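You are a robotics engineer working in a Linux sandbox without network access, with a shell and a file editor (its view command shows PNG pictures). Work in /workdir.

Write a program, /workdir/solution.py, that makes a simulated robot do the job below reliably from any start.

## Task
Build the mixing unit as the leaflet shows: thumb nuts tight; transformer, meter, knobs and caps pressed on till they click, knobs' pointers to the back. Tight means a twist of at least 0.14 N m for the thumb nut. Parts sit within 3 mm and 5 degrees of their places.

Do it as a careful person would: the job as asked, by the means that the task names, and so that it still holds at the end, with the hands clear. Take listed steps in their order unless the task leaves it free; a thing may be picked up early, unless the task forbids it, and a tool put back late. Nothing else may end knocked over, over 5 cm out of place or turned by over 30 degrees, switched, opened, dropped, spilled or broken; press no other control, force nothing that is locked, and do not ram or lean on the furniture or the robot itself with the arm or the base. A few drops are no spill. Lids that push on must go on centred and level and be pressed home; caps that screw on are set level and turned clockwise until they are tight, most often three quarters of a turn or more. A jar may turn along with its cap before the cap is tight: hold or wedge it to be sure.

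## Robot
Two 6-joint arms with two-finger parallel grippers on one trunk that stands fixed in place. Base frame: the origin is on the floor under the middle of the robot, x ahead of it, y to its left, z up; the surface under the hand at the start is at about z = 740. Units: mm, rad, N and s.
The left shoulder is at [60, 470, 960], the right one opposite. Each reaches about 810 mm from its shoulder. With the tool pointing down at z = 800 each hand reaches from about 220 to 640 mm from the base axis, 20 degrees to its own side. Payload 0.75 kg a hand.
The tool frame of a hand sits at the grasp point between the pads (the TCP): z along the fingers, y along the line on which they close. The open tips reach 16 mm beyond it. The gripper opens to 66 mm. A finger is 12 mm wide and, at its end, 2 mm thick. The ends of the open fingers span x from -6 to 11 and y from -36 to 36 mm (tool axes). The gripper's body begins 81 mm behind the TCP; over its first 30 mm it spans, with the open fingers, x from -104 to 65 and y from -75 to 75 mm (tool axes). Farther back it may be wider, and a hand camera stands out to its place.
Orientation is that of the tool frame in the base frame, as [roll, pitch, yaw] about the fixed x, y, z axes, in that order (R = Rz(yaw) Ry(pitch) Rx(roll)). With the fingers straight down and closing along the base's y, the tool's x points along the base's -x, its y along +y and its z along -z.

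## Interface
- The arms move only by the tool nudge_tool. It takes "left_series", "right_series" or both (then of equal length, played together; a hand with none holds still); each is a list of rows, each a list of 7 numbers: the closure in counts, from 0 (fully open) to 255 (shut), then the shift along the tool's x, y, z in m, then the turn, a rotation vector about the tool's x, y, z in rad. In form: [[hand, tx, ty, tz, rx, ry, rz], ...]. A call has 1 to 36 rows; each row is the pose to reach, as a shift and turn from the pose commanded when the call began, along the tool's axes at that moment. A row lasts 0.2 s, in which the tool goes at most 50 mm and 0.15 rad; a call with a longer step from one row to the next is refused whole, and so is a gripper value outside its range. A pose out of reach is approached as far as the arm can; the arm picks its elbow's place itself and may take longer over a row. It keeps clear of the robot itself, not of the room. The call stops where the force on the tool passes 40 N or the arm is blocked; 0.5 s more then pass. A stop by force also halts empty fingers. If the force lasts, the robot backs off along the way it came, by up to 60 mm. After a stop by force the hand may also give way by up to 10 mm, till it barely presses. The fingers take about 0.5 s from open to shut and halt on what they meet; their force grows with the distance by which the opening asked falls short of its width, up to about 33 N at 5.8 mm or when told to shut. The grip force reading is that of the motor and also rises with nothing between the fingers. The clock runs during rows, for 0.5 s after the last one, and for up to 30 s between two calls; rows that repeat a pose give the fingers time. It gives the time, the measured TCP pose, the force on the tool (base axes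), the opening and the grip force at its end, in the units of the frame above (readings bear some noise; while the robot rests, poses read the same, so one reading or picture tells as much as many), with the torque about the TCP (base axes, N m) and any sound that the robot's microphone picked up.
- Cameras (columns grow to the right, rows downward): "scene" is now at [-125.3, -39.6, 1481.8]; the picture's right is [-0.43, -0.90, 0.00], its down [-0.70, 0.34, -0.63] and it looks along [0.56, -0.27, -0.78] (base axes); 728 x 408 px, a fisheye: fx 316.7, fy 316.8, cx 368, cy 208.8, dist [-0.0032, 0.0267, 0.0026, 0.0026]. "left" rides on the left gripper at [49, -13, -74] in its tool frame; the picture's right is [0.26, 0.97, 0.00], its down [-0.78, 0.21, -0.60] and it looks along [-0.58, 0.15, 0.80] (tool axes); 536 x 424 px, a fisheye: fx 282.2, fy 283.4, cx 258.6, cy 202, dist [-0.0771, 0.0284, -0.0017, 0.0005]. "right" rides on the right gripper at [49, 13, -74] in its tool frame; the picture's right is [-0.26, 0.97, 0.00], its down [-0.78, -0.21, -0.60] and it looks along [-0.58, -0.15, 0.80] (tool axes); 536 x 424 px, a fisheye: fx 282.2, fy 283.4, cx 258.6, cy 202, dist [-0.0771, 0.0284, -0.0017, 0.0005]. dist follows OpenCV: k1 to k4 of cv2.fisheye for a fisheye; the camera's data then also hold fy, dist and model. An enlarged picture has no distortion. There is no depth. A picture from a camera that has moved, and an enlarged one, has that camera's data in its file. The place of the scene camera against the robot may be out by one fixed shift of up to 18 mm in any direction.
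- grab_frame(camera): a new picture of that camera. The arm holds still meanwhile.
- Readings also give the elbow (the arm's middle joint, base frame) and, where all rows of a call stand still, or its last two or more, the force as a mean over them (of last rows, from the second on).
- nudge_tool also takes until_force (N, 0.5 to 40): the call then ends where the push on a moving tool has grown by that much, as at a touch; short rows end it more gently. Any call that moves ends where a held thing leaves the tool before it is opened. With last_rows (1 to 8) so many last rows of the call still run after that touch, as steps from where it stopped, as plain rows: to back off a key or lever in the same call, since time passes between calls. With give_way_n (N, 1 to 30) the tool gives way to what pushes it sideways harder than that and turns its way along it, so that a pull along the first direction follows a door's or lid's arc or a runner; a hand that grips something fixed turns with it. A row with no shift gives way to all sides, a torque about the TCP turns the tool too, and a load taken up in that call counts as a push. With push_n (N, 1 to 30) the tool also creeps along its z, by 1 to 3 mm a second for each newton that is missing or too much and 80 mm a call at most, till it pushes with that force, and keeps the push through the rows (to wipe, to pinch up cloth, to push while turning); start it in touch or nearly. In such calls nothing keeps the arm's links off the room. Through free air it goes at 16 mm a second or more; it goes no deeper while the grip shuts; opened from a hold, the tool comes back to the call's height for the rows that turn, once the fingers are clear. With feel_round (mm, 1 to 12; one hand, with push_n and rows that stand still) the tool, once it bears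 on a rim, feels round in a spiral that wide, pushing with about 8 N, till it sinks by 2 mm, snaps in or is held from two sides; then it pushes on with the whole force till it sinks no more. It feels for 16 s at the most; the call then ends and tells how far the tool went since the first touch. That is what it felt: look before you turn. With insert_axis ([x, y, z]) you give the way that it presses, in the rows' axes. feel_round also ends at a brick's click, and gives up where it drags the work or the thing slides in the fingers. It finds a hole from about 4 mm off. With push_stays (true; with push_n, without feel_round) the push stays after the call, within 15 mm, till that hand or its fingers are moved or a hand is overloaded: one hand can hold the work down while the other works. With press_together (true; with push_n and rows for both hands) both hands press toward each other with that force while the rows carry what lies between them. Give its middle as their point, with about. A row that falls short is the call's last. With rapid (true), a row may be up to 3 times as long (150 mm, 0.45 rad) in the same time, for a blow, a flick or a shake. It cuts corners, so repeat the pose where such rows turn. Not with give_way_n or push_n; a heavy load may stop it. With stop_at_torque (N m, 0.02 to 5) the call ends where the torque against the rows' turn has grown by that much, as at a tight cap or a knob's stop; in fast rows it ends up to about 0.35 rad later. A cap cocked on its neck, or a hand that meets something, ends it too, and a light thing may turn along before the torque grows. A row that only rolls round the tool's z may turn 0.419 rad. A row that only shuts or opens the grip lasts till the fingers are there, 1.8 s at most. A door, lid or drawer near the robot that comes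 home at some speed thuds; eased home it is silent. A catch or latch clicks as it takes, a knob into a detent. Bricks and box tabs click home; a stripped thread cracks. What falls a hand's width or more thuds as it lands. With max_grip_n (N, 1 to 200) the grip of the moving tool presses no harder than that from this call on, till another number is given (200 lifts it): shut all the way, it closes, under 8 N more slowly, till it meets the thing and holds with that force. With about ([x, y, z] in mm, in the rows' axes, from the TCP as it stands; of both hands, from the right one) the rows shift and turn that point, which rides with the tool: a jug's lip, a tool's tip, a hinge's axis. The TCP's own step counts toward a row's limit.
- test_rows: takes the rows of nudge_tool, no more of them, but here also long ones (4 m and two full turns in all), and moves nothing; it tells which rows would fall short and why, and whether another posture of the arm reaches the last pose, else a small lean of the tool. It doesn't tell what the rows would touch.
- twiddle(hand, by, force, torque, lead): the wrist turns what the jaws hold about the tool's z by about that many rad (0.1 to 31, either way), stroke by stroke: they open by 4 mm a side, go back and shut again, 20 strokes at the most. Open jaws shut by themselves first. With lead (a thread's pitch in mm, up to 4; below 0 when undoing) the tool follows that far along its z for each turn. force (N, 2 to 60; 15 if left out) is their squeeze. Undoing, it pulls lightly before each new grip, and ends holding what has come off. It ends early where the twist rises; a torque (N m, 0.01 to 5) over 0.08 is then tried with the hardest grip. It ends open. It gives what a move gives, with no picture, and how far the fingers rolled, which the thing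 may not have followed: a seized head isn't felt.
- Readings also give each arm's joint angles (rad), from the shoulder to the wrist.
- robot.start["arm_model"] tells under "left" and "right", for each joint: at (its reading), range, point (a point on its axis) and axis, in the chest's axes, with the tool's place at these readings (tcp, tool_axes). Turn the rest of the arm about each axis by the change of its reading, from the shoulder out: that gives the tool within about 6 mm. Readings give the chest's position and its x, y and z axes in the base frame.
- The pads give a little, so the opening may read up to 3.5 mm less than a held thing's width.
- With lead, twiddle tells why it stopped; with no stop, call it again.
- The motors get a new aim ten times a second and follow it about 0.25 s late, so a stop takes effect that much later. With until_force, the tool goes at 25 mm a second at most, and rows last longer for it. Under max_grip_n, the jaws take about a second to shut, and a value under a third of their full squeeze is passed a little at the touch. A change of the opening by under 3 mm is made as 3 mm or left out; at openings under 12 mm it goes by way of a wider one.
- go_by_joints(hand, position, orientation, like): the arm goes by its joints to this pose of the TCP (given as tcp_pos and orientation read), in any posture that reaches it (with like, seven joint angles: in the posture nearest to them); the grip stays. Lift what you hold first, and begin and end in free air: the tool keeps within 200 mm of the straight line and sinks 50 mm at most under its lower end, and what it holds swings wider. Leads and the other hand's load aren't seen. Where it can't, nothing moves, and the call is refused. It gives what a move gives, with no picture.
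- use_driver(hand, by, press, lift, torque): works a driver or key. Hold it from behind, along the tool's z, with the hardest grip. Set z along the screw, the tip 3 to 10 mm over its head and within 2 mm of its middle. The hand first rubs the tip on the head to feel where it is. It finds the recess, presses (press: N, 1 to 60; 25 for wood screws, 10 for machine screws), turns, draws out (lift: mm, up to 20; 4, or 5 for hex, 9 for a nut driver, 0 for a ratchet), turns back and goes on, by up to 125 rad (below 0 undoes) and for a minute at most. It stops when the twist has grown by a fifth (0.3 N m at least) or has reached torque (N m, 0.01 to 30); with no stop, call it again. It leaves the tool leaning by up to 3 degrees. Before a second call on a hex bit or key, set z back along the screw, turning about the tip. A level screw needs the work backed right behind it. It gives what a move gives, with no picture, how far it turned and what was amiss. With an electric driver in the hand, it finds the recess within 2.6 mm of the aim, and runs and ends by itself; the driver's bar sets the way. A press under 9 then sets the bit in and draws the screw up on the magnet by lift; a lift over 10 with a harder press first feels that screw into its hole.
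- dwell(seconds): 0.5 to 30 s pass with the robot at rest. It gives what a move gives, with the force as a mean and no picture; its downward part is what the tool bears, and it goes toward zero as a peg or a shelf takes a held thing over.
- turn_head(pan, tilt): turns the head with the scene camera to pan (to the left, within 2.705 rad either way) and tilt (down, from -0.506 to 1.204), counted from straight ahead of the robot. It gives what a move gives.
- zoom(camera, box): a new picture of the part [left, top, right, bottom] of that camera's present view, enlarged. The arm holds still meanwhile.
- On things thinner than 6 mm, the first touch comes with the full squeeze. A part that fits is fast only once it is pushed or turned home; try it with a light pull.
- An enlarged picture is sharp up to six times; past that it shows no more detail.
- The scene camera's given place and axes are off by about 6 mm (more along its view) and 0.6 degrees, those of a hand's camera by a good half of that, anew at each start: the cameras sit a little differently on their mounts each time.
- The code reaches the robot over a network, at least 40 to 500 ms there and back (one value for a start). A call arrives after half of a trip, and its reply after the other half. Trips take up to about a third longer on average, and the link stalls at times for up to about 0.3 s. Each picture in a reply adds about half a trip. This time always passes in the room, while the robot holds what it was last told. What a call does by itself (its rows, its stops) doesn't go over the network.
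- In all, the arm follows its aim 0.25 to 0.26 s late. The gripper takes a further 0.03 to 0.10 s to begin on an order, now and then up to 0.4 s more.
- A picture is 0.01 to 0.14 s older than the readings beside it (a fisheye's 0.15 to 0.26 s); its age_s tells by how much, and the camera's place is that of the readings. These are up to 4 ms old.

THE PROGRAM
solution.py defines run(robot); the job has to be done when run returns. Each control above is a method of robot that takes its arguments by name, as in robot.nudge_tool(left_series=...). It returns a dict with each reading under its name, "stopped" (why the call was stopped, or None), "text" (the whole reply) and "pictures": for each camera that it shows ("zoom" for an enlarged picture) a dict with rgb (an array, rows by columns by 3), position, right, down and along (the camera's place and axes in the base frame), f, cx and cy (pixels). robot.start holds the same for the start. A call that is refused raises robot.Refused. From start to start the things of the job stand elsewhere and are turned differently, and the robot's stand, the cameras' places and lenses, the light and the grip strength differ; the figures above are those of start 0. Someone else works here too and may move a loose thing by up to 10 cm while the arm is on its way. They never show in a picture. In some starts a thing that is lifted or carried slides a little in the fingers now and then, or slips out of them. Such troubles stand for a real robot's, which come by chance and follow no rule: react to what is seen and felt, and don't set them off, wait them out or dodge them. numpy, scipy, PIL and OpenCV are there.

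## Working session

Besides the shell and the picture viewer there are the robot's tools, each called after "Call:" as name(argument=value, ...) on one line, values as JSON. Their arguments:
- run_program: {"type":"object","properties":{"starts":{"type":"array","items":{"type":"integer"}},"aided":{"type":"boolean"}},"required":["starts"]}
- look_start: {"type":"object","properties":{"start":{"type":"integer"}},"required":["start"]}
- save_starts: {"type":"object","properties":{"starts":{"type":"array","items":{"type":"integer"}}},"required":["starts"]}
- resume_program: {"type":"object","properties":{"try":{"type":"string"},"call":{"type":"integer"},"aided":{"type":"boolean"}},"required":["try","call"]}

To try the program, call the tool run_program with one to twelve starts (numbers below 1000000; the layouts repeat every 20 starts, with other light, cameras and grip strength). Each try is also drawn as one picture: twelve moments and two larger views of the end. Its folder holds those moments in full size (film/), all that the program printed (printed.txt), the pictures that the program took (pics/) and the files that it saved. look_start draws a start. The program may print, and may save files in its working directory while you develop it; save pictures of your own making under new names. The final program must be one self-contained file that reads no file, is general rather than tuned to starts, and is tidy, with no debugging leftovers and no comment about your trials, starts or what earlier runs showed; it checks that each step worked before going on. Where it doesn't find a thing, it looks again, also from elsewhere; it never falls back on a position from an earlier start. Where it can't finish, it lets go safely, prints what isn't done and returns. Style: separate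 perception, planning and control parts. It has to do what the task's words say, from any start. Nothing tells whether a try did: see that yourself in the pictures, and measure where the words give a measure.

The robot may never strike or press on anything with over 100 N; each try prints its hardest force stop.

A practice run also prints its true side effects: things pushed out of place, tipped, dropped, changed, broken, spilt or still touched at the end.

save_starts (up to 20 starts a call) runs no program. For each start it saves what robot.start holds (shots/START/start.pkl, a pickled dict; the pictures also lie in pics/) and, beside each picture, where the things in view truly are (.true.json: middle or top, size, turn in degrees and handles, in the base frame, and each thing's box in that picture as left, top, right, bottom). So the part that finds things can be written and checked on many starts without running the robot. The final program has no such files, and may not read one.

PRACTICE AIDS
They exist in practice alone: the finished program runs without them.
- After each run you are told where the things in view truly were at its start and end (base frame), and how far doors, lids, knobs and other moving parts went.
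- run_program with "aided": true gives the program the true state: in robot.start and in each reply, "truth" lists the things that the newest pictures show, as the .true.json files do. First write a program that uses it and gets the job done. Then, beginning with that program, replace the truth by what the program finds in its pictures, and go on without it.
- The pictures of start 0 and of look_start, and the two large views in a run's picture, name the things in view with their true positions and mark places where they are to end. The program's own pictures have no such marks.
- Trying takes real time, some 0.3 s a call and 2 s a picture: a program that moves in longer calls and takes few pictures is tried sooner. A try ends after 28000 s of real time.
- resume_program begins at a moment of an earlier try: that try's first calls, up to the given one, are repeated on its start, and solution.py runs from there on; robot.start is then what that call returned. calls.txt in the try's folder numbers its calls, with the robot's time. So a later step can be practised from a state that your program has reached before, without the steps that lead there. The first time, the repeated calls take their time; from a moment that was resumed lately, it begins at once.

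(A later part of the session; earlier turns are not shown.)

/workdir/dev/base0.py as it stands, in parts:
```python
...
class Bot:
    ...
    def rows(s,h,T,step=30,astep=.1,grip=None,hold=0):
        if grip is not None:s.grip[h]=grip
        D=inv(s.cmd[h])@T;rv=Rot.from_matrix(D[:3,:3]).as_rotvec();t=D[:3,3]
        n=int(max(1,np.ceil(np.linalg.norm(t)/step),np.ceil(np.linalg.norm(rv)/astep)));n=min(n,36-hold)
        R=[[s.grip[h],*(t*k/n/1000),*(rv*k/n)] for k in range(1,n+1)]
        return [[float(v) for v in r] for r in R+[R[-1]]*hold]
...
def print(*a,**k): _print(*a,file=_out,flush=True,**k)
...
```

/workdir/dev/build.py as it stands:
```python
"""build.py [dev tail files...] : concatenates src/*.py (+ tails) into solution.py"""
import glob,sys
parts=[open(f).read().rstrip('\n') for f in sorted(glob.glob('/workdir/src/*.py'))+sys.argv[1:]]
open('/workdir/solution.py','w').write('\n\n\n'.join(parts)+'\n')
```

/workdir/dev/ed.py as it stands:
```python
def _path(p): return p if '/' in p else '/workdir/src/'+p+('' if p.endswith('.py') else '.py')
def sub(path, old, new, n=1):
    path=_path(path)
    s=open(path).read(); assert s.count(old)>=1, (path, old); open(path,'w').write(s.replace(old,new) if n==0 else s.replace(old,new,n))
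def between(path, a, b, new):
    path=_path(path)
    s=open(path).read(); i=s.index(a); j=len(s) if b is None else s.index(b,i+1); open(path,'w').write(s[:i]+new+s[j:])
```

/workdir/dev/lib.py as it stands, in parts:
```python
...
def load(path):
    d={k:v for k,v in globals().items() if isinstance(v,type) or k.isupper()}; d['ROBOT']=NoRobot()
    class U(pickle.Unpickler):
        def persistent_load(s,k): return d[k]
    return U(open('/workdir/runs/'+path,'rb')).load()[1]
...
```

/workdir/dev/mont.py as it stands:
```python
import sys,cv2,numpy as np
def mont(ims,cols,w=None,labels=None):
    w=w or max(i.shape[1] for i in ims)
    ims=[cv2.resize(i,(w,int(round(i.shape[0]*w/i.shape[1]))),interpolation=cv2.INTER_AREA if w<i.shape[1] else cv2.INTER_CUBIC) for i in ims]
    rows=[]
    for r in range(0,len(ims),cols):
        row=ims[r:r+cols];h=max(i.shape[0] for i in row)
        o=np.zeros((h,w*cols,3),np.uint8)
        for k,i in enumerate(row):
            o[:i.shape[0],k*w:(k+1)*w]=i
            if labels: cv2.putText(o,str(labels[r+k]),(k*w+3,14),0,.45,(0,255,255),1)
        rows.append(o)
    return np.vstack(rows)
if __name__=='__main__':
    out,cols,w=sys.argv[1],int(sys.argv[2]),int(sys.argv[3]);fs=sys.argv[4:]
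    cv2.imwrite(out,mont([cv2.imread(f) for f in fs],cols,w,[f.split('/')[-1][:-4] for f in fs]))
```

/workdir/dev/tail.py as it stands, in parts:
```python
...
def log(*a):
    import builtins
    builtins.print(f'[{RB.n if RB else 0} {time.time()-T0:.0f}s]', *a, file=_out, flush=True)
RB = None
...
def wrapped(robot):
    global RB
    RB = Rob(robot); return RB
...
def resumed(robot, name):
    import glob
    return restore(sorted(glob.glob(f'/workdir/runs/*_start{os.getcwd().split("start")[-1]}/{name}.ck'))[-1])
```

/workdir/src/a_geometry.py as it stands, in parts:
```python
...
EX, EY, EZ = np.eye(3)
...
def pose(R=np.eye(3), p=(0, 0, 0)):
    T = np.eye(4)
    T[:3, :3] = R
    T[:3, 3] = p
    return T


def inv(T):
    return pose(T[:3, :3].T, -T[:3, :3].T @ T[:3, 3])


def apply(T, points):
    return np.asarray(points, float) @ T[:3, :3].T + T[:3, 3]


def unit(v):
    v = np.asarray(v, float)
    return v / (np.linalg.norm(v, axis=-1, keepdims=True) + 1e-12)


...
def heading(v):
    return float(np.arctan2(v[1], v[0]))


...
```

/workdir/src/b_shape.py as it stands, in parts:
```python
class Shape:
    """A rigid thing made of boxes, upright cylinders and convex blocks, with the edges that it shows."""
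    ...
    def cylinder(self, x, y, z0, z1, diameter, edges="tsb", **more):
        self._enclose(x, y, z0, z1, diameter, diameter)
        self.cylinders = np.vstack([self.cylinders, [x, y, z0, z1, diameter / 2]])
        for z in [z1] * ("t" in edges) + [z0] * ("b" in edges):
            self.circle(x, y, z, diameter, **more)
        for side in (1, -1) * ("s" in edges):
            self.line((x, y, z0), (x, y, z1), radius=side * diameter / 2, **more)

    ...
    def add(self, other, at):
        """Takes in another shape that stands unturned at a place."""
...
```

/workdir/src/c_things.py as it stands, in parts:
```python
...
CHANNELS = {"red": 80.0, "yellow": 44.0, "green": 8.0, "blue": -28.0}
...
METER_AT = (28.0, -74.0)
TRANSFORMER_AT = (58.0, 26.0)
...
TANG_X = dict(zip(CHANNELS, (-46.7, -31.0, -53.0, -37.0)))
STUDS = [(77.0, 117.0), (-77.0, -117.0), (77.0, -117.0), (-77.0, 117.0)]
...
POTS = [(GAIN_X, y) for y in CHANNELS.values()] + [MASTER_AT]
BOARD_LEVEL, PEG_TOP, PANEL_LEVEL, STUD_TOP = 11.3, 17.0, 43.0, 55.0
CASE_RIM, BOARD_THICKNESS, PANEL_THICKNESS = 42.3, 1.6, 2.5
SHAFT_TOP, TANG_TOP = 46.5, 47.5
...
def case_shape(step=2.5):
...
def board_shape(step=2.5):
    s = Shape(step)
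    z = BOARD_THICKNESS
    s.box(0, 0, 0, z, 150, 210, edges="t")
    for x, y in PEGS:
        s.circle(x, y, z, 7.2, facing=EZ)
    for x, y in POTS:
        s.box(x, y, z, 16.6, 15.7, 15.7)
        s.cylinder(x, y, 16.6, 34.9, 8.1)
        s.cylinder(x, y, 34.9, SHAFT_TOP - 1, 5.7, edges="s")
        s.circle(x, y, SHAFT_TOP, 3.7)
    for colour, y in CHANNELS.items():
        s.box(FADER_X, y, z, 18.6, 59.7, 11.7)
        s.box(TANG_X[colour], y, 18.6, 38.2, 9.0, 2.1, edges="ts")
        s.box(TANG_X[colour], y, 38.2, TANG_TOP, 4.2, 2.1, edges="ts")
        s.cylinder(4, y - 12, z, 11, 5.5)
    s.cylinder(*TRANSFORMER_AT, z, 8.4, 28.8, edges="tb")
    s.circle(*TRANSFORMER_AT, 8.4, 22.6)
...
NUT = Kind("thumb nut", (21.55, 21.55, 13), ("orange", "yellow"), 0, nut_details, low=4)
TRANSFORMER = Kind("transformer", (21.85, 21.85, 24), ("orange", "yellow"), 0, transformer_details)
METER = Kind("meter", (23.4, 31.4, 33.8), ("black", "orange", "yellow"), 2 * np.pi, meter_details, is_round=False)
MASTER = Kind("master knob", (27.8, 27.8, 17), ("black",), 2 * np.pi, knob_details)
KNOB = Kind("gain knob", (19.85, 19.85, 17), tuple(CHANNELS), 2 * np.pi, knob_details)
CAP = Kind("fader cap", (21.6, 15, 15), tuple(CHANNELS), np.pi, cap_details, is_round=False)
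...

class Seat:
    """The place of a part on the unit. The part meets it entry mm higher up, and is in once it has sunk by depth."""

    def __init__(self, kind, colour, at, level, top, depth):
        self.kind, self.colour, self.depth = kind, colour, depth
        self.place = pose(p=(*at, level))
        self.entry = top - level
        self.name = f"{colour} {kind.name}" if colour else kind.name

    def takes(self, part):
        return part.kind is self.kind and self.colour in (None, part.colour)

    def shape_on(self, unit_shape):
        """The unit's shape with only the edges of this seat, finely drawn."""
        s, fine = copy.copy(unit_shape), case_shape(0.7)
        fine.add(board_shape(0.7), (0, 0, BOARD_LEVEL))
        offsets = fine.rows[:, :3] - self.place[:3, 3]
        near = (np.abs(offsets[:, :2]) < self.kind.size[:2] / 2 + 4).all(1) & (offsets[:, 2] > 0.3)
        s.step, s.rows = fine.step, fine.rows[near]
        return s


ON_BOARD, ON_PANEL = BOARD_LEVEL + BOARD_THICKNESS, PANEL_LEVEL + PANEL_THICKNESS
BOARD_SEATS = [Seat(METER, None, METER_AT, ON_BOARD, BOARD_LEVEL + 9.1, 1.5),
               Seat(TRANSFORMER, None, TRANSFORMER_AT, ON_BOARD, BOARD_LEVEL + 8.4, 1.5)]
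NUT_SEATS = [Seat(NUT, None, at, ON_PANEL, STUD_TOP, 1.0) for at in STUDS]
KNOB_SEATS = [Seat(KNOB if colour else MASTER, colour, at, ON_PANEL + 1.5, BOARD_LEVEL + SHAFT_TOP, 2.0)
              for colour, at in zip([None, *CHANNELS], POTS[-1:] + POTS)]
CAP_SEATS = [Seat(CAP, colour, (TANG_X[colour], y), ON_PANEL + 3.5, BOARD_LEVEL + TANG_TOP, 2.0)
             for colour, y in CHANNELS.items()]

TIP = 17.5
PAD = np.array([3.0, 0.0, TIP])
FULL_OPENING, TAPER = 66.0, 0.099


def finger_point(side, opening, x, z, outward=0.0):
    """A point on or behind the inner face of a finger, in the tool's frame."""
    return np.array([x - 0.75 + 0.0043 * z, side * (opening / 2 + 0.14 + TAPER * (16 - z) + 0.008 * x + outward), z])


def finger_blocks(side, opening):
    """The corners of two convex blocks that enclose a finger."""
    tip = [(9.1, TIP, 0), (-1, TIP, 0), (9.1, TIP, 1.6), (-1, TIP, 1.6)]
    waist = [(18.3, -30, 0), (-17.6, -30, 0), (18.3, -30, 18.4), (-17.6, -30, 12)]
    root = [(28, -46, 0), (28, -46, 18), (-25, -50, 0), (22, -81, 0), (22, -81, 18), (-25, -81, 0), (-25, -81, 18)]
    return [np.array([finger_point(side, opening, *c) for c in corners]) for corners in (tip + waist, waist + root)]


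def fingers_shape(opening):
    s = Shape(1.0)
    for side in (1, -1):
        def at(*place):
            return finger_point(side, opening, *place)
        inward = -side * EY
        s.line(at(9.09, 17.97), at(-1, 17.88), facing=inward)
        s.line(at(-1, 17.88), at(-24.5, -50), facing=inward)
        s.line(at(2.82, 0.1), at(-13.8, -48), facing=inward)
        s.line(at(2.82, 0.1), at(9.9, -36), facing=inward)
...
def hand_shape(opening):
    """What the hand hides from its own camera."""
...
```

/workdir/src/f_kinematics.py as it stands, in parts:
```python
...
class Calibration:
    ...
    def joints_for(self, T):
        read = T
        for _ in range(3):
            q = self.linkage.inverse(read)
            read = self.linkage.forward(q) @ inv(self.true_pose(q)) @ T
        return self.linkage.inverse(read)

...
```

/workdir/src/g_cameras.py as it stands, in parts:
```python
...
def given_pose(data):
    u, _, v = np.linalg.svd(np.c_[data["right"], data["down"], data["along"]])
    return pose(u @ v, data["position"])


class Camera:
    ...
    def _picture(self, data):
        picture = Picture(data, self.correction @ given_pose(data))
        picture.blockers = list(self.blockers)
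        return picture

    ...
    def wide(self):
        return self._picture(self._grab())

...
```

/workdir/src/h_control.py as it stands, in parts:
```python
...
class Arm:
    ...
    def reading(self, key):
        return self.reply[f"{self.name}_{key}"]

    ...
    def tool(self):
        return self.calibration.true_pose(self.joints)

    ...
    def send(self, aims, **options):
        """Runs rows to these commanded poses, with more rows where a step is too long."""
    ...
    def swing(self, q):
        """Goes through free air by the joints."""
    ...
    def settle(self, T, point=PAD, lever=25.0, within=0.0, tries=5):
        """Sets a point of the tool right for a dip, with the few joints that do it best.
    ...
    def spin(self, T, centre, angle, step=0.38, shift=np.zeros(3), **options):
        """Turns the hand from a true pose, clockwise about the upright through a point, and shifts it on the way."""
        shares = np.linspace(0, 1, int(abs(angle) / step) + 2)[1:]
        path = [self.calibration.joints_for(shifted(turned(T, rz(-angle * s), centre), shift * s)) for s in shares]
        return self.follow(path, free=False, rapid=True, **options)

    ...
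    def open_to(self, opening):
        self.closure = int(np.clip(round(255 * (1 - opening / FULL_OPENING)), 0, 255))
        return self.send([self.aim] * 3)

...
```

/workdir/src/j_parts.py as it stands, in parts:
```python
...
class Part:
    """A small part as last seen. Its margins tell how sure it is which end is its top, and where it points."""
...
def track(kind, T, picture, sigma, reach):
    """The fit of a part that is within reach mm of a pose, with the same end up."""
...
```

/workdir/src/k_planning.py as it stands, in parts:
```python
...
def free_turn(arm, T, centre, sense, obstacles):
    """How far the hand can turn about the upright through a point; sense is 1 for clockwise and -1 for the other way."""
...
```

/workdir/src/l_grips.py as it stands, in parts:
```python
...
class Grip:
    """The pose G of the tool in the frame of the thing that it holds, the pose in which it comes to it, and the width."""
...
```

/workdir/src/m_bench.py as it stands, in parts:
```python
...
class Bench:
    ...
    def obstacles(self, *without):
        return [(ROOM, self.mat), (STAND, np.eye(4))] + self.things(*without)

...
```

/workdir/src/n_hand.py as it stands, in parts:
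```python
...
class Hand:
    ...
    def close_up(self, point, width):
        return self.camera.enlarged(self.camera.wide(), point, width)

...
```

```bash
cd /workdir && python3 dev/mont.py /tmp/r40.png 3 640 runs/030_start106/ov/0548_seat.jpg runs/030_start106/ov/0503_seat.jpg runs/030_start106/ov/0642_seat.jpg runs/030_start106/ov/0673_seat.jpg runs/030_start106/ov/0622_mounted.jpg runs/030_start106/ov/0548_sight.jpg
```

```text
(no output)
```

View /tmp/r40.png

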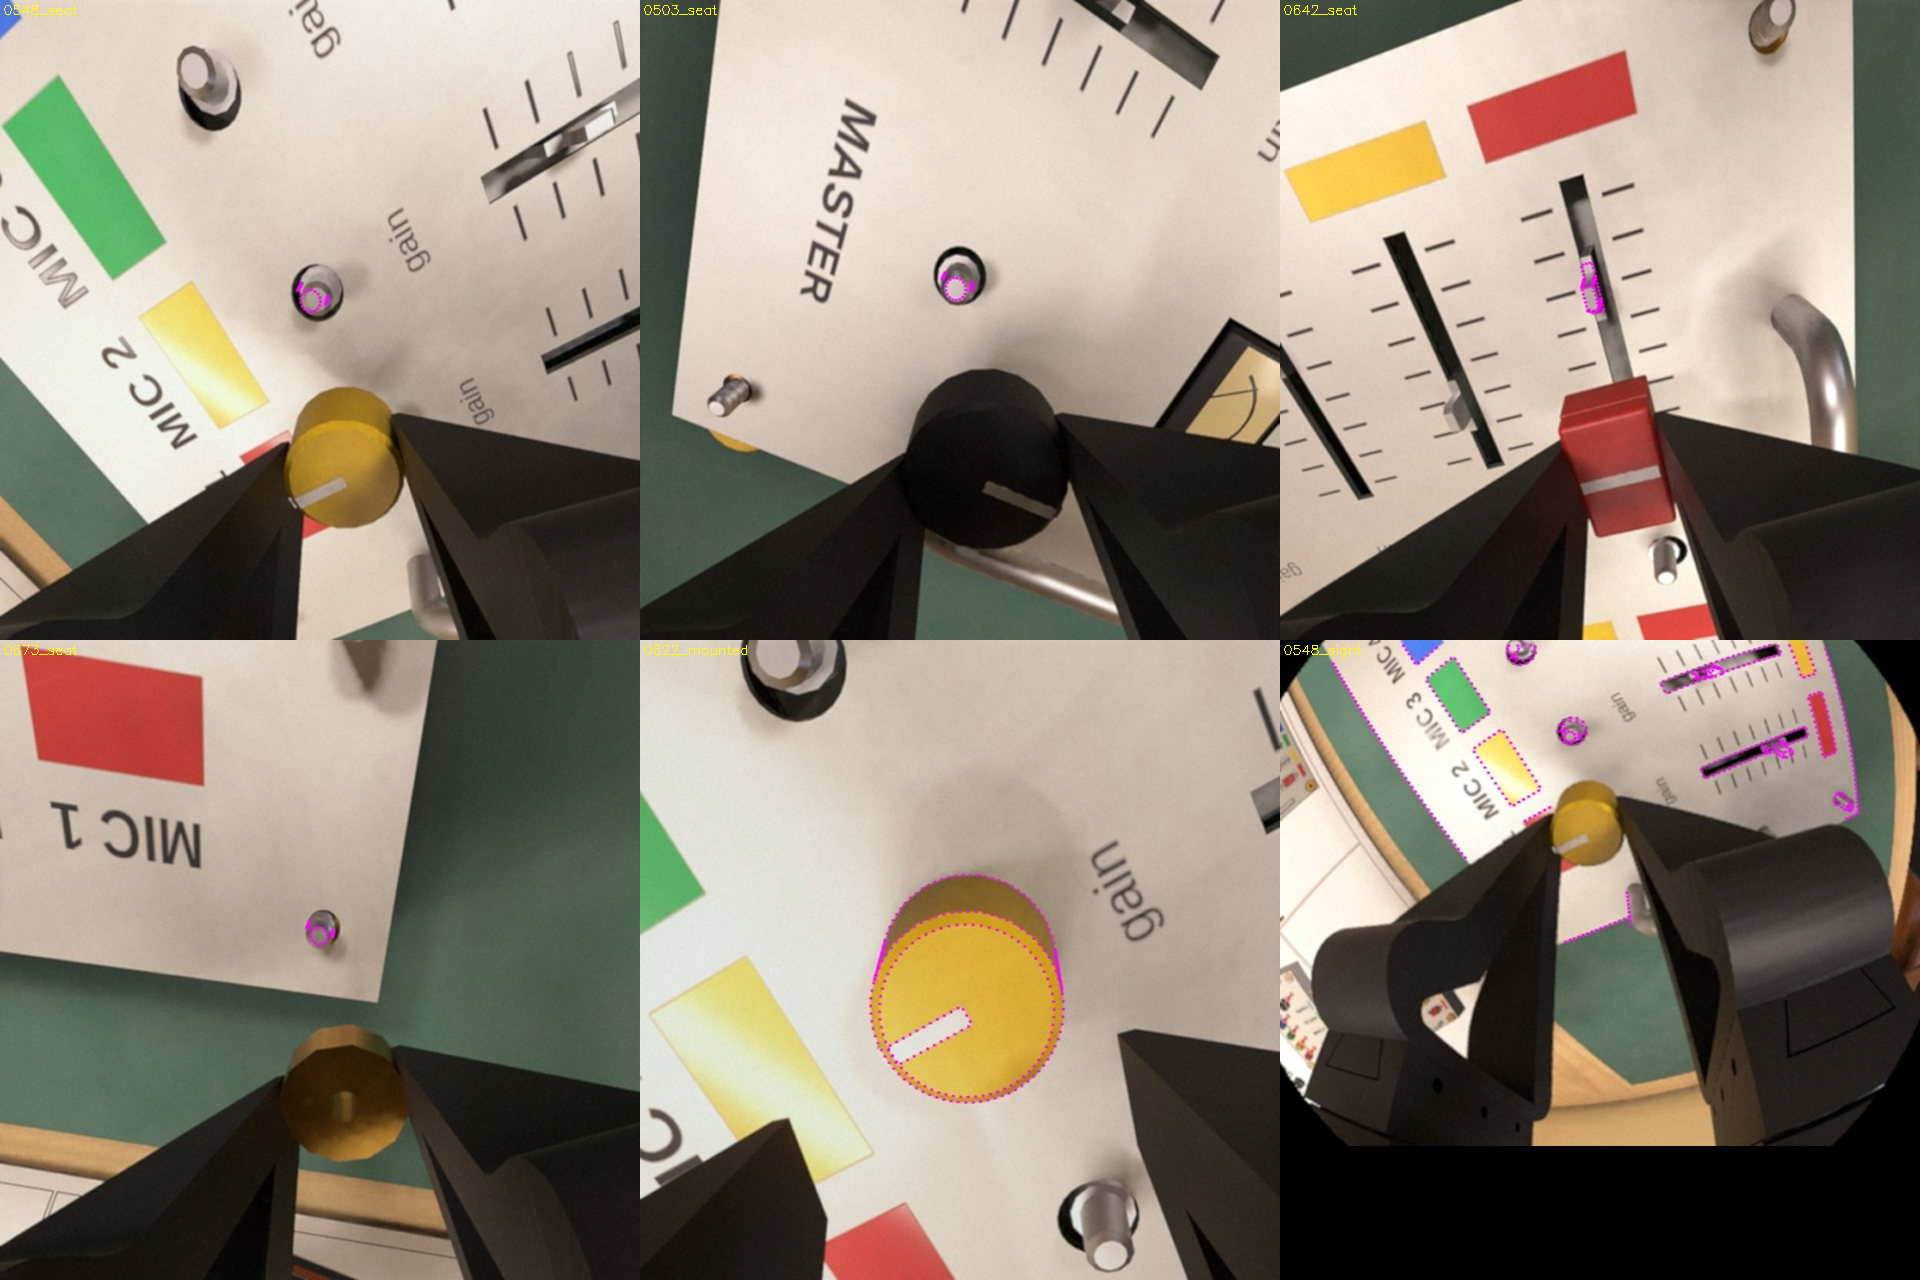

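```bash
cd /workdir && ls runs/030_start106/pics | head -40 | tr '\n' ' '; python3 - <<'E'
import cv2,numpy as np
ims=[]
for f,c in (('0548_seat',(0.495,0.46)),('0503_seat',(0.5,0.435)),('0673_seat',(0.503,0.455)),('0642_seat',(0.49,0.45))):
    im=cv2.imread(f'/workdir/runs/030_start106/ov/{f}.jpg');h,w=im.shape[:2];print(im.shape)
    x,y=int(c[0]*w),int(c[1]*h);r=int(w*.075)
    ims.append(cv2.resize(im[y-r:y+r,x-r:x+r],(480,480),interpolation=cv2.INTER_CUBIC))
cv2.imwrite('/tmp/r41.png',np.hstack(ims))
E
```

```text
529_right.json 529_right.png 534_right.json 534_right.png 535_right.json 535_right.png 536_zoom.json 536_zoom.png 539_right.json 539_right.png 540_right.json 540_right.png 541_zoom.json 541_zoom.png 546_right.json 546_right.png 547_right.json 547_right.png 548_zoom.json 548_zoom.png 553_right.json 553_right.png 554_right.json 554_right.png 555_zoom.json 555_zoom.png 564_right.json 564_right.png 565_zoom.json 565_zoom.png 575_right.json 575_right.png 576_right.json 576_right.png 577_zoom.json 577_zoom.png 582_right.json 582_right.png 583_zoom.json 583_zoom.png (536, 536, 3)
(536, 536, 3)
(536, 536, 3)
(536, 536, 3)
```

View /tmp/r41.png

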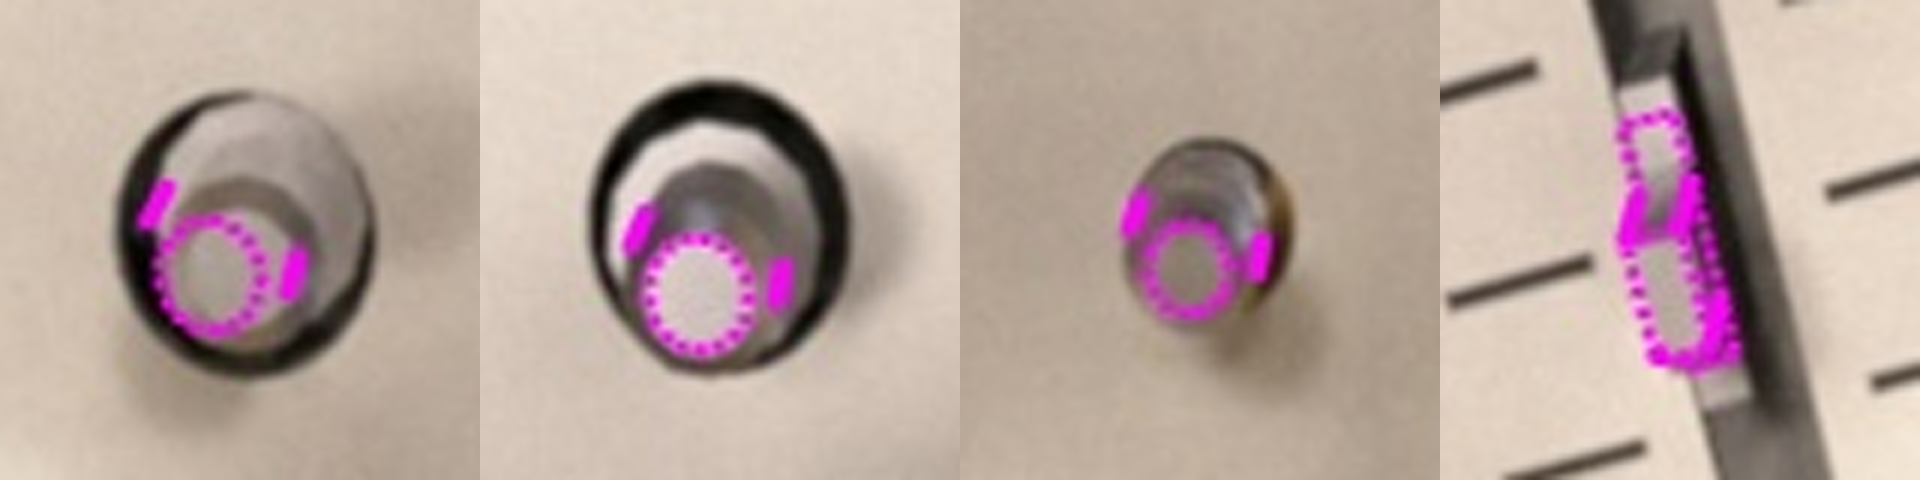

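```bash
cd /workdir && sed -n '/^\[684/,$p' runs/030_start106/out.txt | grep -v settle | cut -c1-230 | head -60; grep -n "" runs/030_start106/calls.txt | sed -n '735,765p' | cut -c1-200
```

```text
[684 205s]    mounted thumb nut [0.82, 0.82, 0.83] [  0.24  -0.21   3.41 -13.3    4.21   0.01] [('thumb nut', [539.0, -267.0, 806.0], [799.0, 812.0], -86.0, 0)]
[694 217s]    stroke 0.88 [-0.12 -0.97 -0.83] 2.59 5.5 True [-0.12, -0.09, 0.04] 20.7
[702 227s]    stroke 0.9 [-0.19 -0.51 -1.58] 1.84 5.5 True [0.02, 0.05, -0.03] 20.5
[712 252s]    stroke 0.92 [-0.49 -0.34 -2.42] 1.0 5.5 True [-0.18, 0.04, -0.03] 19.6
[720 263s]    >> nudge_tool stopped in row 5 (right hand): the torque grew by the amount asked; the commanded pose is now the measured one
[720 263s]    stroke 0.88 [-0.21  0.62 -2.69] 0.72 5.5 False [0.15, 0.01, 0.04] 19.6
[731 288s]    tighten [0.0, 0.02, -0.02, 0.02, 0.03, 0.0, 0.05, 0.05, 0.0, 0.03, 0.04, 0.02]
[741 318s]    stroke 0.89 [-0.32  0.79 -3.07] 0.34 5.4 True [-0.06, 0.26, 0.01] 19.6
[750 330s]    >> nudge_tool stopped in row 5 (right hand): the torque grew by the amount asked; the commanded pose is now the measured one
[750 330s]    stroke 0.86 [-0.06  1.3  -3.7 ] -0.29 5.5 False [-0.12, 0.09, -0.02] 19.6
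[761 358s]    tighten [0.0, 0.02, 0.0, 0.0, 0.01, 0.0, 0.04, 0.06, 0.08, 0.08, 0.07, 0.04]
[772 389s]    stroke 0.9 [ 0.09  1.4  -4.03] -0.61 5.6 True [-0.06, -0.07, -0.02] 19.6
[782 419s]    stroke 0.85 [-0.15  1.52 -4.43] -1.02 5.6 True [-0.14, 0.26, 0.05] 19.6
[791 430s]    >> nudge_tool stopped in row 5 (right hand): the torque grew by the amount asked; the commanded pose is now the measured one
[791 430s]    stroke 0.86 [-0.    2.3  -5.14] -1.73 5.5 False [-0.01, 0.04, -0.02] 19.6
[802 456s]    tighten [0.0, 0.0, 0.02, 0.02, 0.06, 0.02, 0.01, 0.04, 0.07, 0.08, 0.08, 0.03]
[812 466s]    >> nudge_tool stopped in row 4 (right hand): the torque grew by the amount asked; the commanded pose is now the measured one
[812 466s]    stroke 0.85 [ 0.17  2.64 -4.93] -1.51 5.5 False [0.07, 0.06, -0.02] 19.6
[823 492s]    tighten [0.0, -0.01, 0.03, 0.0, 0.03, 0.03, 0.06, 0.05, 0.07, 0.06, 0.05, 0.05]
[833 505s]    >> nudge_tool stopped in row 12 (right hand): the torque grew by the amount asked; the commanded pose is now the measured one
[833 505s]    stroke 0.87 [-0.2   3.36 -5.53] -2.11 5.5 False [0.11, -0.07, -0.04] 19.6
[844 530s]    tighten [0.0, 0.0, 0.03, 0.03, 0.1, 0.1, 0.12, 0.12, 0.15, 0.15, 0.2, 0.22]
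[854 540s]    >> nudge_tool stopped in row 5 (right hand): the torque grew by the amount asked; the commanded pose is now the measured one
[854 540s]    stroke 0.82 [-0.25  3.52 -5.46] -2.05 5.5 False [-0.05, 0.11, -0.2] 19.6
[858 548s]    tighten [0.0, 0.15, 0.22, 0.26, 0.3]
[862 551s]     sight case 0.81 737 [ 1.38  1.91  0.77 -1.36 -5.41  5.08]
[863 552s]    mounted thumb nut [0.93, 0.93, 0.93] [-0.71  0.3  -0.81  2.11  3.5   0.01] [('thumb nut', [539.0, -263.0, 801.0], [794.0, 807.0], -99.0, 0)]
[863 552s] CHECKPOINT s3 call 863
735:735 944.3 s grab_frame
736:736 944.4 s grab_frame
737:737 944.5 s zoom
738:738 946.0 s nudge_tool
739:739 947.4 s nudge_tool
740:740 948.7 s nudge_tool
741:741 961.0 s nudge_tool
742:742 962.4 s nudge_tool
743:743 966.4 s nudge_tool
744:744 966.5 s grab_frame
745:745 966.5 s grab_frame
746:746 966.7 s zoom
747:747 968.2 s nudge_tool
748:748 969.5 s nudge_tool
749:749 970.9 s nudge_tool
750:750 972.4 s nudge_tool
751:751 973.8 s nudge_tool
752:752 975.2 s nudge_tool
753:753 976.5 s nudge_tool
754:754 977.9 s nudge_tool
755:755 979.3 s nudge_tool
756:756 980.7 s nudge_tool
757:757 982.0 s nudge_tool
758:758 983.4 s nudge_tool
759:759 984.8 s nudge_tool
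760:760 986.1 s nudge_tool
761:761 987.5 s nudge_tool
762:762 988.7 s nudge_tool
763:763 989.5 s go_by_joints
764:764 991.1 s nudge_tool
765:765 991.2 s grab_frame
```

```bash
cd /workdir && cat > dev/e17.py <<'E'
def tr(*names): return [(t['name'], t['centre'], t['foot_top_z'], t['yaw'], t['tilt']) for t in RB.lasttruth if any(n in t['name'] for n in names) and t['centre'][2] > 785]
def run(robot):
    robot = wrapped(robot); j = resumed(robot, 'tight'); b = j.bench; hand = b.right; arm = hand.arm
    nut = Part(NUT, 'orange', arm.tool @ hand.hold) if hand.held else None
    log(hand.held, arm.opening, j.T)
    try:
        arm.open_to(31); hand.camera.wide(); log(tr('nut', 'panel'))
        c = apply(arm.tool, PAD); nut = Part(NUT, 'orange', pose(p=(c[0], c[1], j.T[2, 3])))
        def round_nut(): return Grip(nut.centre - EZ * 4, heading(-arm.tool[:, 0]), 0.0, 0.0).G
        arm.swing(arm.calibration.joints_for(round_nut()))
        for force in (6, 10, 14):
            arm.spin(round_nut(), nut.centre, free_turn(arm, round_nut(), nut.centre, -1, b.obstacles()))
            fit = track(NUT, nut.T, hand.close_up(nut.centre, 70), [3, 3, 1, 0.005, 0.005, 0.1], 6); nut.T = fit.T
            log('fit', fit.score, nut.centre, tr('nut', 'panel'))
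            arm.settle(round_nut(), within=1.0, tries=2)
            arm.closure = 255; arm.send([arm.aim] * 3, max_grip_n=force)
            log('force', force, arm.opening, arm.reading('grasp_force'), arm.reading('torque'))
            for a in (0.2, 0.3, 0.4, 0.4, 1.0, 2.0):
                free = arm.spin(arm.tool, nut.centre, a, 0.38, stop_at_torque=0.45)
                log(a, free, arm.opening, arm.reading('grasp_force'), arm.reading('torque'), arm.reading('contact_force'))
                if not free: break
            arm.open_to(31); hand.camera.wide(); log(tr('nut', 'panel'))
    except Exception:
        log(traceback.format_exc())
E
python3 dev/build.py dev/tail.py dev/e17.py; grep -n "CHECKPOINT" runs/028_start106/out.txt
```

```text
46:[567 117s] CHECKPOINT tight call 567
```

Call:
resume_program(try="028_start106", call=567, aided=true)

```text
start 106: the program ran to its end; ended at 816 s after 51 calls; force stops 0; side effects: none; picture: runs/031_start106/film.png
truly, at the start (base frame, mm): circuit board middle [534.0, -43.0, 771.0], turned -90.0 degrees; mixing unit panel middle [529.0, -648.0, 766.0], turned -90.0 degrees; copper transformer middle [296.0, -14.0, 760.0], turned 95.0 degrees; level meter middle [445.0, 99.0, 758.0], turned -153.0 degrees; gain knob middle [270.0, -790.0, 750.0], turned 113.0 degrees; fader cap middle [379.0, -658.0, 755.0], turned -107.0 degrees; thumb nut middle [424.0, -54.0, 754.0], turned 115.0 degrees; gain knob middle [389.0, -533.0, 756.0], turned -98.0 degrees; fader cap middle [404.0, -776.0, 755.0], turned 10.0 degrees; thumb nut middle [510.0, 103.0, 750.0], turned 178.0 degrees; gain knob middle [303.0, -677.0, 756.0], turned 69.0 degrees; fader cap middle [384.0, -727.0, 755.0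], turned -124.0 degrees; thumb nut middle [372.0, -57.0, 754.0], turned -65.0 degrees; gain knob middle [340.0, -604.0, 756.0], turned -128.0 degrees; fader cap middle [294.0, -544.0, 755.0], turned 129.0 degrees; thumb nut middle [381.0, 52.0, 754.0], turned 46.0 degrees
truly, at the end (base frame, mm): circuit board middle [457.0, -381.0, 783.0], turned -93.0 degrees; mixing unit panel middle [457.0, -381.0, 809.0], turned -93.0 degrees; level meter middle [481.0, -457.0, 779.0], turned -93.0 degrees; gain knob middle [270.0, -790.0, 750.0], turned 113.0 degrees; fader cap middle [379.0, -658.0, 755.0], turned -107.0 degrees; thumb nut middle [424.0, -54.0, 754.0], turned 115.0 degrees; gain knob middle [389.0, -533.0, 756.0], turned -98.0 degrees; fader cap middle [404.0, -776.0, 755.0], turned 10.0 degrees; thumb nut middle [510.0, 103.0, 750.0], turned 178.0 degrees; gain knob middle [303.0, -677.0, 756.0], turned 69.0 degrees; fader cap middle [384.0, -727.0, 755.0], turned -124.0 degrees; thumb nut middle [374.0, -495.0, 801.0], turned -140.0 degrees; gain knob middle [340.0, -604.0, 756.0], turned -128.0 degrees; fader cap middle [294.0, -544.0, 755.0], turned 129.0 degrees; thumb nut middle [381.0, 52.0, 754.0], turned 46.0 degrees; master knob middle [386.0, -176.0, 756.0], turned 62.0 degrees
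```

```bash
cd /workdir && dev/o
```

```text
[567 7s] <<run_path>.Part object at 0x7fcbcb77ae40> 19.6 [[   0.53    0.85    0.    401.61]
 [  -0.85    0.53   -0.   -506.63]
 [  -0.     -0.      1.    793.21]
 [   0.      0.      0.      1.  ]]
[570 9s] [('mixing unit panel', [458.0, -381.0, 809.0], [790.0, 828.0], -93.0, 0), ('thumb nut', [375.0, -495.0, 801.0], [794.0, 807.0], -138.0, 0)]
[575 13s] fit 0.9087438629653698 [ 380.64 -493.82  801.44] [('mixing unit panel', [458.0, -381.0, 809.0], [790.0, 828.0], -93.0, 0), ('thumb nut', [375.0, -495.0, 801.0], [794.0, 807.0], -138.0, 0)]
[578 16s] force 6 20.0 5.4 [0.04, -0.01, 0.0]
[579 19s] 0.2 True 20.9 6.6 [-0.05, 0.09, 0.11] [1.2, -1.0, 1.0]
[580 22s] 0.3 True 21.6 5.3 [0.04, 0.01, 0.01] [-0.2, 0.2, 0.5]
[581 25s] 0.4 True 20.5 4.7 [0.02, 0.1, 0.05] [0.6, -2.0, -0.3]
[582 27s] 0.4 True 21.4 6.5 [0.04, 0.05, 0.07] [1.9, -0.7, 0.1]
[583 30s] 1.0 True 20.7 5.1 [-0.05, 0.03, 0.05] [2.0, 0.1, -1.4]
[584 34s] 2.0 True 21.4 6.9 [0.06, 0.15, 0.07] [0.2, -0.9, 2.3]
[587 36s] [('mixing unit panel', [458.0, -381.0, 809.0], [790.0, 828.0], -93.0, 0), ('thumb nut', [375.0, -495.0, 801.0], [794.0, 807.0], -138.0, 0)]
[591 39s] fit 0.8848910553455802 [ 380.38 -494.02  801.94] [('mixing unit panel', [458.0, -381.0, 809.0], [790.0, 828.0], -93.0, 0), ('thumb nut', [375.0, -495.0, 801.0], [794.0, 807.0], -138.0, 0)]
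[593 42s] force 10 20.0 8.6 [0.02, -0.06, 0.0]
[594 44s] 0.2 True 20.9 11.0 [0.02, 0.07, 0.11] [0.8, -0.5, -0.2]
[595 46s] 0.3 True 21.4 8.6 [-0.03, 0.08, 0.05] [1.0, 0.3, 0.6]
[596 48s] 0.4 True 20.5 9.9 [0.03, -0.03, 0.12] [-0.1, 0.5, -0.2]
[597 51s] 0.4 True 21.4 8.4 [0.0, -0.01, 0.1] [0.1, 1.2, -0.3]
[598 54s] 1.0 True 20.5 7.9 [-0.02, -0.08, 0.0] [1.1, 0.4, -2.8]
[599 58s] 2.0 True 21.2 9.9 [0.07, 0.17, 0.12] [2.6, 1.7, 0.5]
[602 60s] [('mixing unit panel', [458.0, -381.0, 809.0], [790.0, 828.0], -93.0, 0), ('thumb nut', [375.0, -495.0, 801.0], [794.0, 807.0], -139.0, 0)]
[606 63s] fit 0.8900630113415107 [ 380.13 -494.04  801.44] [('mixing unit panel', [458.0, -381.0, 809.0], [790.0, 828.0], -93.0, 0), ('thumb nut', [375.0, -495.0, 801.0], [794.0, 807.0], -139.0, 0)]
[609 67s] force 14 20.0 11.4 [-0.01, -0.05, 0.02]
[610 68s] 0.2 True 20.7 13.2 [0.0, 0.01, 0.17] [0.0, 0.4, -0.2]
[611 71s] 0.3 True 21.4 12.5 [0.0, 0.1, 0.14] [-1.0, -0.4, 0.7]
[612 74s] 0.4 True 20.0 13.0 [0.0, 0.09, 0.14] [0.4, -0.4, 0.0]
[613 77s] 0.4 True 21.2 12.5 [-0.03, 0.05, 0.09] [-0.6, 0.7, 1.0]
[614 80s] 1.0 True 20.7 11.9 [-0.06, -0.13, 0.02] [0.7, -0.1, 0.2]
[615 85s] 2.0 True 20.9 15.0 [-0.04, 0.2, 0.18] [2.5, 0.8, -1.0]
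[618 87s] [('mixing unit panel', [457.0, -381.0, 809.0], [790.0, 828.0], -93.0, 0), ('thumb nut', [374.0, -495.0, 801.0], [794.0, 807.0], -140.0, 0)]
```

```bash
cd /workdir && grep -h -E "misfits|mount " runs/01[1-7]*/out.txt | cut -c1-200 | head -40; grep -h "view " runs/01[7-9]*/out.txt runs/02*/out.txt | cut -c1-150 | head -40; cat dev/p3.py; cat dev/e13.py
```

```text
[23 21s] mount 0.9041307379290395 [ 3.07 -2.96 -1.34  6.21  1.69 -6.69]
[58 52s] mount 0.914716353736025 [ 3.37  2.08 -3.44  1.94  3.   -0.61]
[26 26s] mount 0.843745289657371 [-3.17 -2.81  2.93 14.85  5.78 -1.67]
[68 68s] mount 0.9366887895993108 [-0.48  2.73  0.13 -6.41  6.05 -7.49]
[25 26s] mount 0.8789340431365179 [-1.9   1.82  5.6   5.83  3.74 -1.22]
[67 69s] mount 0.9098739599937625 [ 2.79 -1.97 -3.62 -4.4  12.94 -8.67]
[23 21s] mount 0.9162920243745637 [-7.06  2.16  6.71  0.3   6.26 -1.09]
[62 56s] mount 0.8714571896874518 [-4.17 -3.04  2.57 -3.69  8.85 -3.14]
[26 27s] mount 0.8387514061667393 [-2.56  3.    0.73  0.9  10.02 -0.06]
[65 67s] mount 0.9181084230979752 [ 1.2   0.45 -2.34  2.17 10.77 -3.29]
[26 23s] mount 0.8393609343630004 [ 1.08 -0.75 -0.23  0.93 13.88  5.43]
[66 64s] mount 0.912737675527924 [-3.29  1.7  -0.18 -0.88 11.76  1.28]
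[22 77s] mount 0.8319141796777335 [-3.22 -2.92  2.75 14.98  5.89 -3.53]
[53 105s] misfits [1.2  1.21 0.84 1.35 0.77 0.91 4.88 1.15 1.43 1.36] hand [ 1.14 -0.71 -1.53 -5.68 -8.28 19.28]
[64 113s] mount 0.9237805295169613 [-0.47  2.67  0.18 -6.72  6.39 -8.2 ]
[96 147s] misfits [0.47 1.38 1.07 1.68 0.37 0.93 2.25 0.93 1.15 1.45] hand [  1.01   0.45  -2.67   3.36  -7.71 -18.13]
[22 72s] mount 0.887091351144026 [-1.92  1.85  5.48  6.01  3.75 -1.11]
[51 99s] misfits [0.51 0.64 1.19 0.37 0.69 1.4  0.89 0.81 1.04 1.06] hand [  0.01   1.08  -2.47  -3.07  -4.85 -10.14]
[62 108s] mount 0.9300031036697142 [ 2.78 -1.91 -3.5  -4.02 12.23 -8.22]
[93 142s] misfits [1.12 0.65 0.65 0.38 1.77 0.45 0.27 0.89 1.63 1.41] hand [-0.24  1.27 -1.92  1.66 -7.2  26.  ]
[19 71s] mount 0.9206398535819391 [-7.1   2.28  6.64  1.03  6.69  0.16]
[47 94s] misfits [1.35 0.99 1.16 1.04 3.23 0.68 4.57 2.47 4.21 1.13] hand [-0.    1.05 -0.72 -6.18 -4.88  0.59]
[58 101s] mount 0.868354359137755 [-4.14 -2.97  2.61 -3.38  8.67 -2.51]
[90 133s] misfits [1.69 2.47 1.09 0.47 0.97 0.66 1.05 1.26 1.27 1.24] hand [ 0.14  1.38 -3.19  1.98 -8.01  6.37]
[19 69s] mount 0.9147364543984292 [-0.06 -4.35 -3.73  7.14  5.84 -4.74]
[49 96s] misfits [0.48 1.69 0.69 1.31 1.57 0.42 0.96 0.33 1.17 1.57] hand [  1.12   0.66  -2.48  -4.84  -7.39 -10.33]
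[60 104s] mount 0.8584982932225153 [-4.31 -0.52  1.55 -5.17  5.05 -3.83]
[90 134s] misfits [1.03 1.11 2.43 0.69 0.33 1.92 1.11 1.13 1.54 0.89] hand [ 0.82  0.42 -1.91  2.6  -8.26  0.1 ]
[99 14s]     view right ('green fader cap', 0.68, array([ 388.4, -723.7,  756.7]), 92, 2, 99)
[103 17s]     view right ('green fader cap', 0.92, array([ 390.6, -725.6,  754.5]), 1, 80, 125)
[107 20s]     view right ('transformer', 0.28, array([ 588. , -802.4,  751.5]), 94, 10, 99)
[112 25s]     view right ('thumb nut', 0.43, array([295.6,  24.5, 758.3]), 91, 7, 93)
[116 29s]     view right ('meter', 0.4, array([308.1,  63. , 761.3]), 95, 17, 34)
[121 35s]     view right ('red gain knob', 0.72, array([ 276.9, -787.4,  749.7]), 92, 9, 1)
[125 39s]     view right ('red gain knob', 0.87, array([ 276.4, -788.8,  748.1]), 86, 52, 17)
[187 106s]     view left ('meter', 0.95, array([452.9, 100. , 757.2]), 107, 0, 0)
[192 111s]     view left ('meter', 0.89, array([451.2, 100. , 756.4]), 107, 45, 0)
[195 17s]     view left ('meter', 0.93, array([453.5, 100.5, 757.3]), 73, 0, 0)
[199 21s]     view left ('meter', 0.89, array([452.2, 100. , 756.5]), 106, 44, 0)
[189 7s]     view left ('meter', 0.9, array([452.9,  99.7, 756.9]), 107, 0, 0)
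[194 13s]     view left ('meter', 0.95, array([450.7,  99.5, 755.3]), 107, 37, 0)
[219 33s]     view left ('meter', 0.86, array([318.5,  45.6, 759.5]), 92, 2, 0)
[223 37s]     view left ('meter', 0.86, array([319.5,  45.8, 759.3]), 89, 69, 80)
[249 59s]     view left ('meter', 0.54, array([308.6,  50.9, 761.1]), 92, 24, 1)
[259 76s]     view right ('red gain knob', 0.66, array([ 276.6, -788. ,  748.8]), 88, 4, 0)
[263 80s]     view right ('red gain knob', 0.86, array([ 276.5, -789. ,  748.4]), 86, 52, 19)
[268 86s]     view right ('master knob', 0.05, array([553.6, -72. , 762. ]), 89, 1, 0)
[272 89s]     view right ('master knob', 0.13, array([597. ,  19.3, 762.3]), 94, 9, 0)
[276 93s]     view right ('thumb nut', 0.59, array([322.9,  35.5, 758.9]), 90, 16, 99)
[280 97s]     view right ('master knob', 0.65, array([299.2,  70.1, 761.3]), 109, 38, 0)
[285 102s]     view right ('transformer', 0.38, array([645.2, -11.5, 752.6]), 100, 11, 99)
[290 106s]     view right ('transformer', 0.24, array([607.6,  55.6, 761.9]), 13, 20, 99)
[297 113s]     view left ('thumb nut', 0.55, array([636.4,  40.5, 759.2]), 68, 53, 90)
[302 118s]     view left ('transformer', 0.2, array([616.9, -35.5, 761.6]), 11, 16, 99)
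[308 123s]     view left ('transformer', 0.11, array([523.6,  82.4, 760.1]), 83, 11, 99)
[314 128s]     view left ('master knob', 0.13, array([529.6,  69.7, 762.8]), 84, 17, 0)
[319 132s]     view left ('master knob', 0.04, array([530.1,  14.5, 762.6]), 84, 4, 0)
[322 135s]     view left ('master knob', 0.03, array([523.2,  29. , 762.8]), 84, 6, 0)
[326 139s]     view left ('transformer', 0.49, array([347.3, 115.7, 752.2]), 106, 10, 99)
[329 144s]     view left ('transformer', 0.59, array([278.1,  62.3, 753.4]), 65, 25, 99)
[337 155s]     view left ('thumb nut', 0.48, array([368.5,  -1.8, 758.7]), 90, 14, 99)
[341 158s]     view left ('yellow fader cap', 0.65, array([394.3, -26.3, 756. ]), 85, 21, 99)
[345 163s]     view left ('thumb nut', 0.79, array([299.4,  35.3, 760. ]), 72, 19, 99)
[354 175s]     view right ('thumb nut', 0.55, array([377. , -22.9, 759.1]), 90, 14, 99)
[358 178s]     view right ('meter', 0.77, array([380.1,  -9.9, 764.3]), 0, 56, 78)
[409 239s]     view right ('transformer', 0.88, array([302.7, -12.6, 759.9]), 0, 54, 99)
[484 40s]     view right ('thumb nut', 0.88, array([378.8, -55.9, 756.4]), 0, 73, 119)
exec(open('/workdir/dev/p1.py').read().split("if __name__")[0])
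def log(*a): pass
for s in map(int,sys.argv[1:]):
    b=layout(s,s%2 if not os.environ.get('F') else 1-s%2); t0=time.time(); j=Job(b); out=[f'B{b.board.T[:2,3]}']
    def shove(case,d): case.T=shifted(case.T,EX*d); out.append(f'case{d}')
    b.right.shove=shove; j.draw_case_near()
    if not j.plan_board(b.board.T):
        b.left.take=lambda *a:None
        def put(goal): b.board.T=goal; out.append('near')
        b.left.put_down=put
        try: j.bring_board_near()
        except Trouble as e: out.append(str(e))
    p=j.plan_board(b.board.T); out.append(p and lean(p.grip.G))
    b.case.shape.add(BOARD,(0,0,11.3)); b.fixtures.remove(b.board)
    for seat in BOARD_SEATS+NUT_SEATS+KNOB_SEATS+CAP_SEATS:
        k=seat.kind; steps=[]
        if k is NUT and b.panel in b.fixtures:
            p=j.plan_move(b.right,b.panel,panel_grips(),b.panel.T,b.case.T@PANEL_PLACE); out.append(p and ('P',round(p.grip.yaw/DEG),lean(p.grip.G)))
            b.case.shape.add(PANEL,(0,0,43)); b.fixtures.remove(b.panel)
        part=min((p for p in b.parts if p.kind is k),key=lambda p:norm(p.centre-b.right.arm.shoulder),default=None)
        if not part: out.append('?'); continue
        for n in range(6):
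            p=j.plan_fit(part,seat,UPRIGHT_LEANS[:None if n else 3])
            if p: steps.append(f'fit{lean(p.grip.G)}') if lean(p.grip.G) else 0; break
            try: p=j.plan_relay(part)
            except Trouble: steps.append('FAIL'); break
            steps.append(f'{p.hand[0]}{lean(part.T@p.grip.G)}/{lean(p.goal@p.grip.G)}'+('L' if p.goal[2,2]<.5 else ''))
            part.T=p.goal if p.goal[2,2]<.5 else laid_flat(p.goal)
        else: steps.append('LOOP')
        b.parts.remove(part); b.case.shape.add(part.shape,seat.place[:3,3])
        if steps: out.append(k.name[0]+k.name[-1]+':'+','.join(steps))
    print(s,*out,f'{time.time()-t0:.0f}s',flush=True)
TRIES = 2
def run(robot):
    robot = wrapped(robot); j = resumed(robot, 'board'); j.troubled = False; b = j.bench
    try:
        b.right.back_off()
        for seat in BOARD_SEATS:
            assert j.attempt(j.press_on, seat); checkpoint(seat.kind.name, j)
    except Exception:
        log(traceback.format_exc())
```

```bash
cd /workdir && cat > /tmp/ed1.py <<'E'
exec(open('/workdir/dev/ed.py').read())
# ---- seats
sub('c_things','''        s.cylinder(x, y, 34.9, SHAFT_TOP - 1, 5.7, edges="s")''','''        s.cylinder(x, y, 34.9, SHAFT_TOP - 1, 5.7)''')
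between('c_things','class Seat:','TIP = 17.5','''ON_BOARD, ON_PANEL = BOARD_LEVEL + BOARD_THICKNESS, PANEL_LEVEL + PANEL_THICKNESS


class Seat:
    """The place of a part on the unit. The part meets it entry mm higher up."""

    def __init__(self, kind, colour, at, level, top):
        self.kind, self.colour = kind, colour
        self.place = pose(p=(*at, level))
        self.entry = top - level
        self.name = f"{colour} {kind.name}" if colour else kind.name

    def takes(self, part):
        return part.kind is self.kind and self.colour in (None, part.colour)

    def shape_on(self, unit_shape):
        """The unit's shape with only the edges round this seat, of the case or the board that bears it."""
        bearer = Shape(0.7)
        bearer.add(*((case_shape(0.7), (0, 0, 0)) if self.kind is NUT else (board_shape(0.7), (0, 0, BOARD_LEVEL))))
        away = np.abs(bearer.rows[:, :2] - self.place[:2, 3])
        bearer.rows[(away > self.kind.size[:2] / 2 + 4).any(1), 10] *= 0.3
        s = copy.copy(unit_shape)
        s.step = bearer.step
        s.rows = bearer.rows[(away < 45).all(1) & (bearer.rows[:, 2] > min(self.place[2, 3], ON_PANEL) + 0.3)]
        return s


BOARD_SEATS = [Seat(METER, None, METER_AT, ON_BOARD, BOARD_LEVEL + 9.1),
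               Seat(TRANSFORMER, None, TRANSFORMER_AT, ON_BOARD, BOARD_LEVEL + 8.4)]
NUT_SEATS = [Seat(NUT, None, at, ON_PANEL, STUD_TOP) for at in STUDS]
KNOB_SEATS = [Seat(KNOB if colour else MASTER, colour, at, ON_PANEL + 1.5, BOARD_LEVEL + SHAFT_TOP)
              for colour, at in zip([None, *CHANNELS], POTS[-1:] + POTS)]
CAP_SEATS = [Seat(CAP, colour, (TANG_X[colour], y), ON_PANEL + 3.5, BOARD_LEVEL + TANG_TOP)
             for colour, y in CHANNELS.items()]

''')
E
python3 /tmp/ed1.py; cat >> dev/lib.py <<'E'
def shot(hand, run, n):
    """the wide picture of call n (pics numbering) and the zoom after it, in the frame of the work"""
    from PIL import Image
    out=[]
    for k,name in ((n,hand.name),(n+1,'zoom')):
        f=f'/workdir/runs/{run}/pics/{k:03d}_{name}'
        if not os.path.exists(f+'.json'): continue
        d=json.load(open(f+'.json')); d['rgb']=np.asarray(Image.open(f+'.png').convert('RGB'))
        if not out:
            hand.arm.read=given_pose(d)@inv(hand.camera.given_mount); hand.camera.correction=hand.arm.tool@hand.camera.mount@inv(given_pose(d)); hand.camera.blockers=[(hand_shape(20),hand.arm.tool,1.0)]
        out.append(hand.camera._picture(d))
    return out
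E
ls runs/030_start106/pics/*zoom.json | sed 's/.*\///;s/_zoom.json//' | tr '\n' ' '; cat runs/030_start106/pics/555_zoom.json | head -c 600
```

```text
536 541 548 555 565 577 583 588 595 601 613 654 678 683 687 693 698 706 712 717 725 730 741 747 757 765 775 796 805 827 837 847 869 890 912 925 {"position": [422.8, -439.3, 913.2], "right": [0.8745, 0.4845, 0.0248], "down": [0.3667, -0.6938, 0.6198], "along": [0.3174, -0.5328, -0.7844], "f": 438.8, "cx": 291.2, "cy": 464.0, "age_s": 0.192}
```

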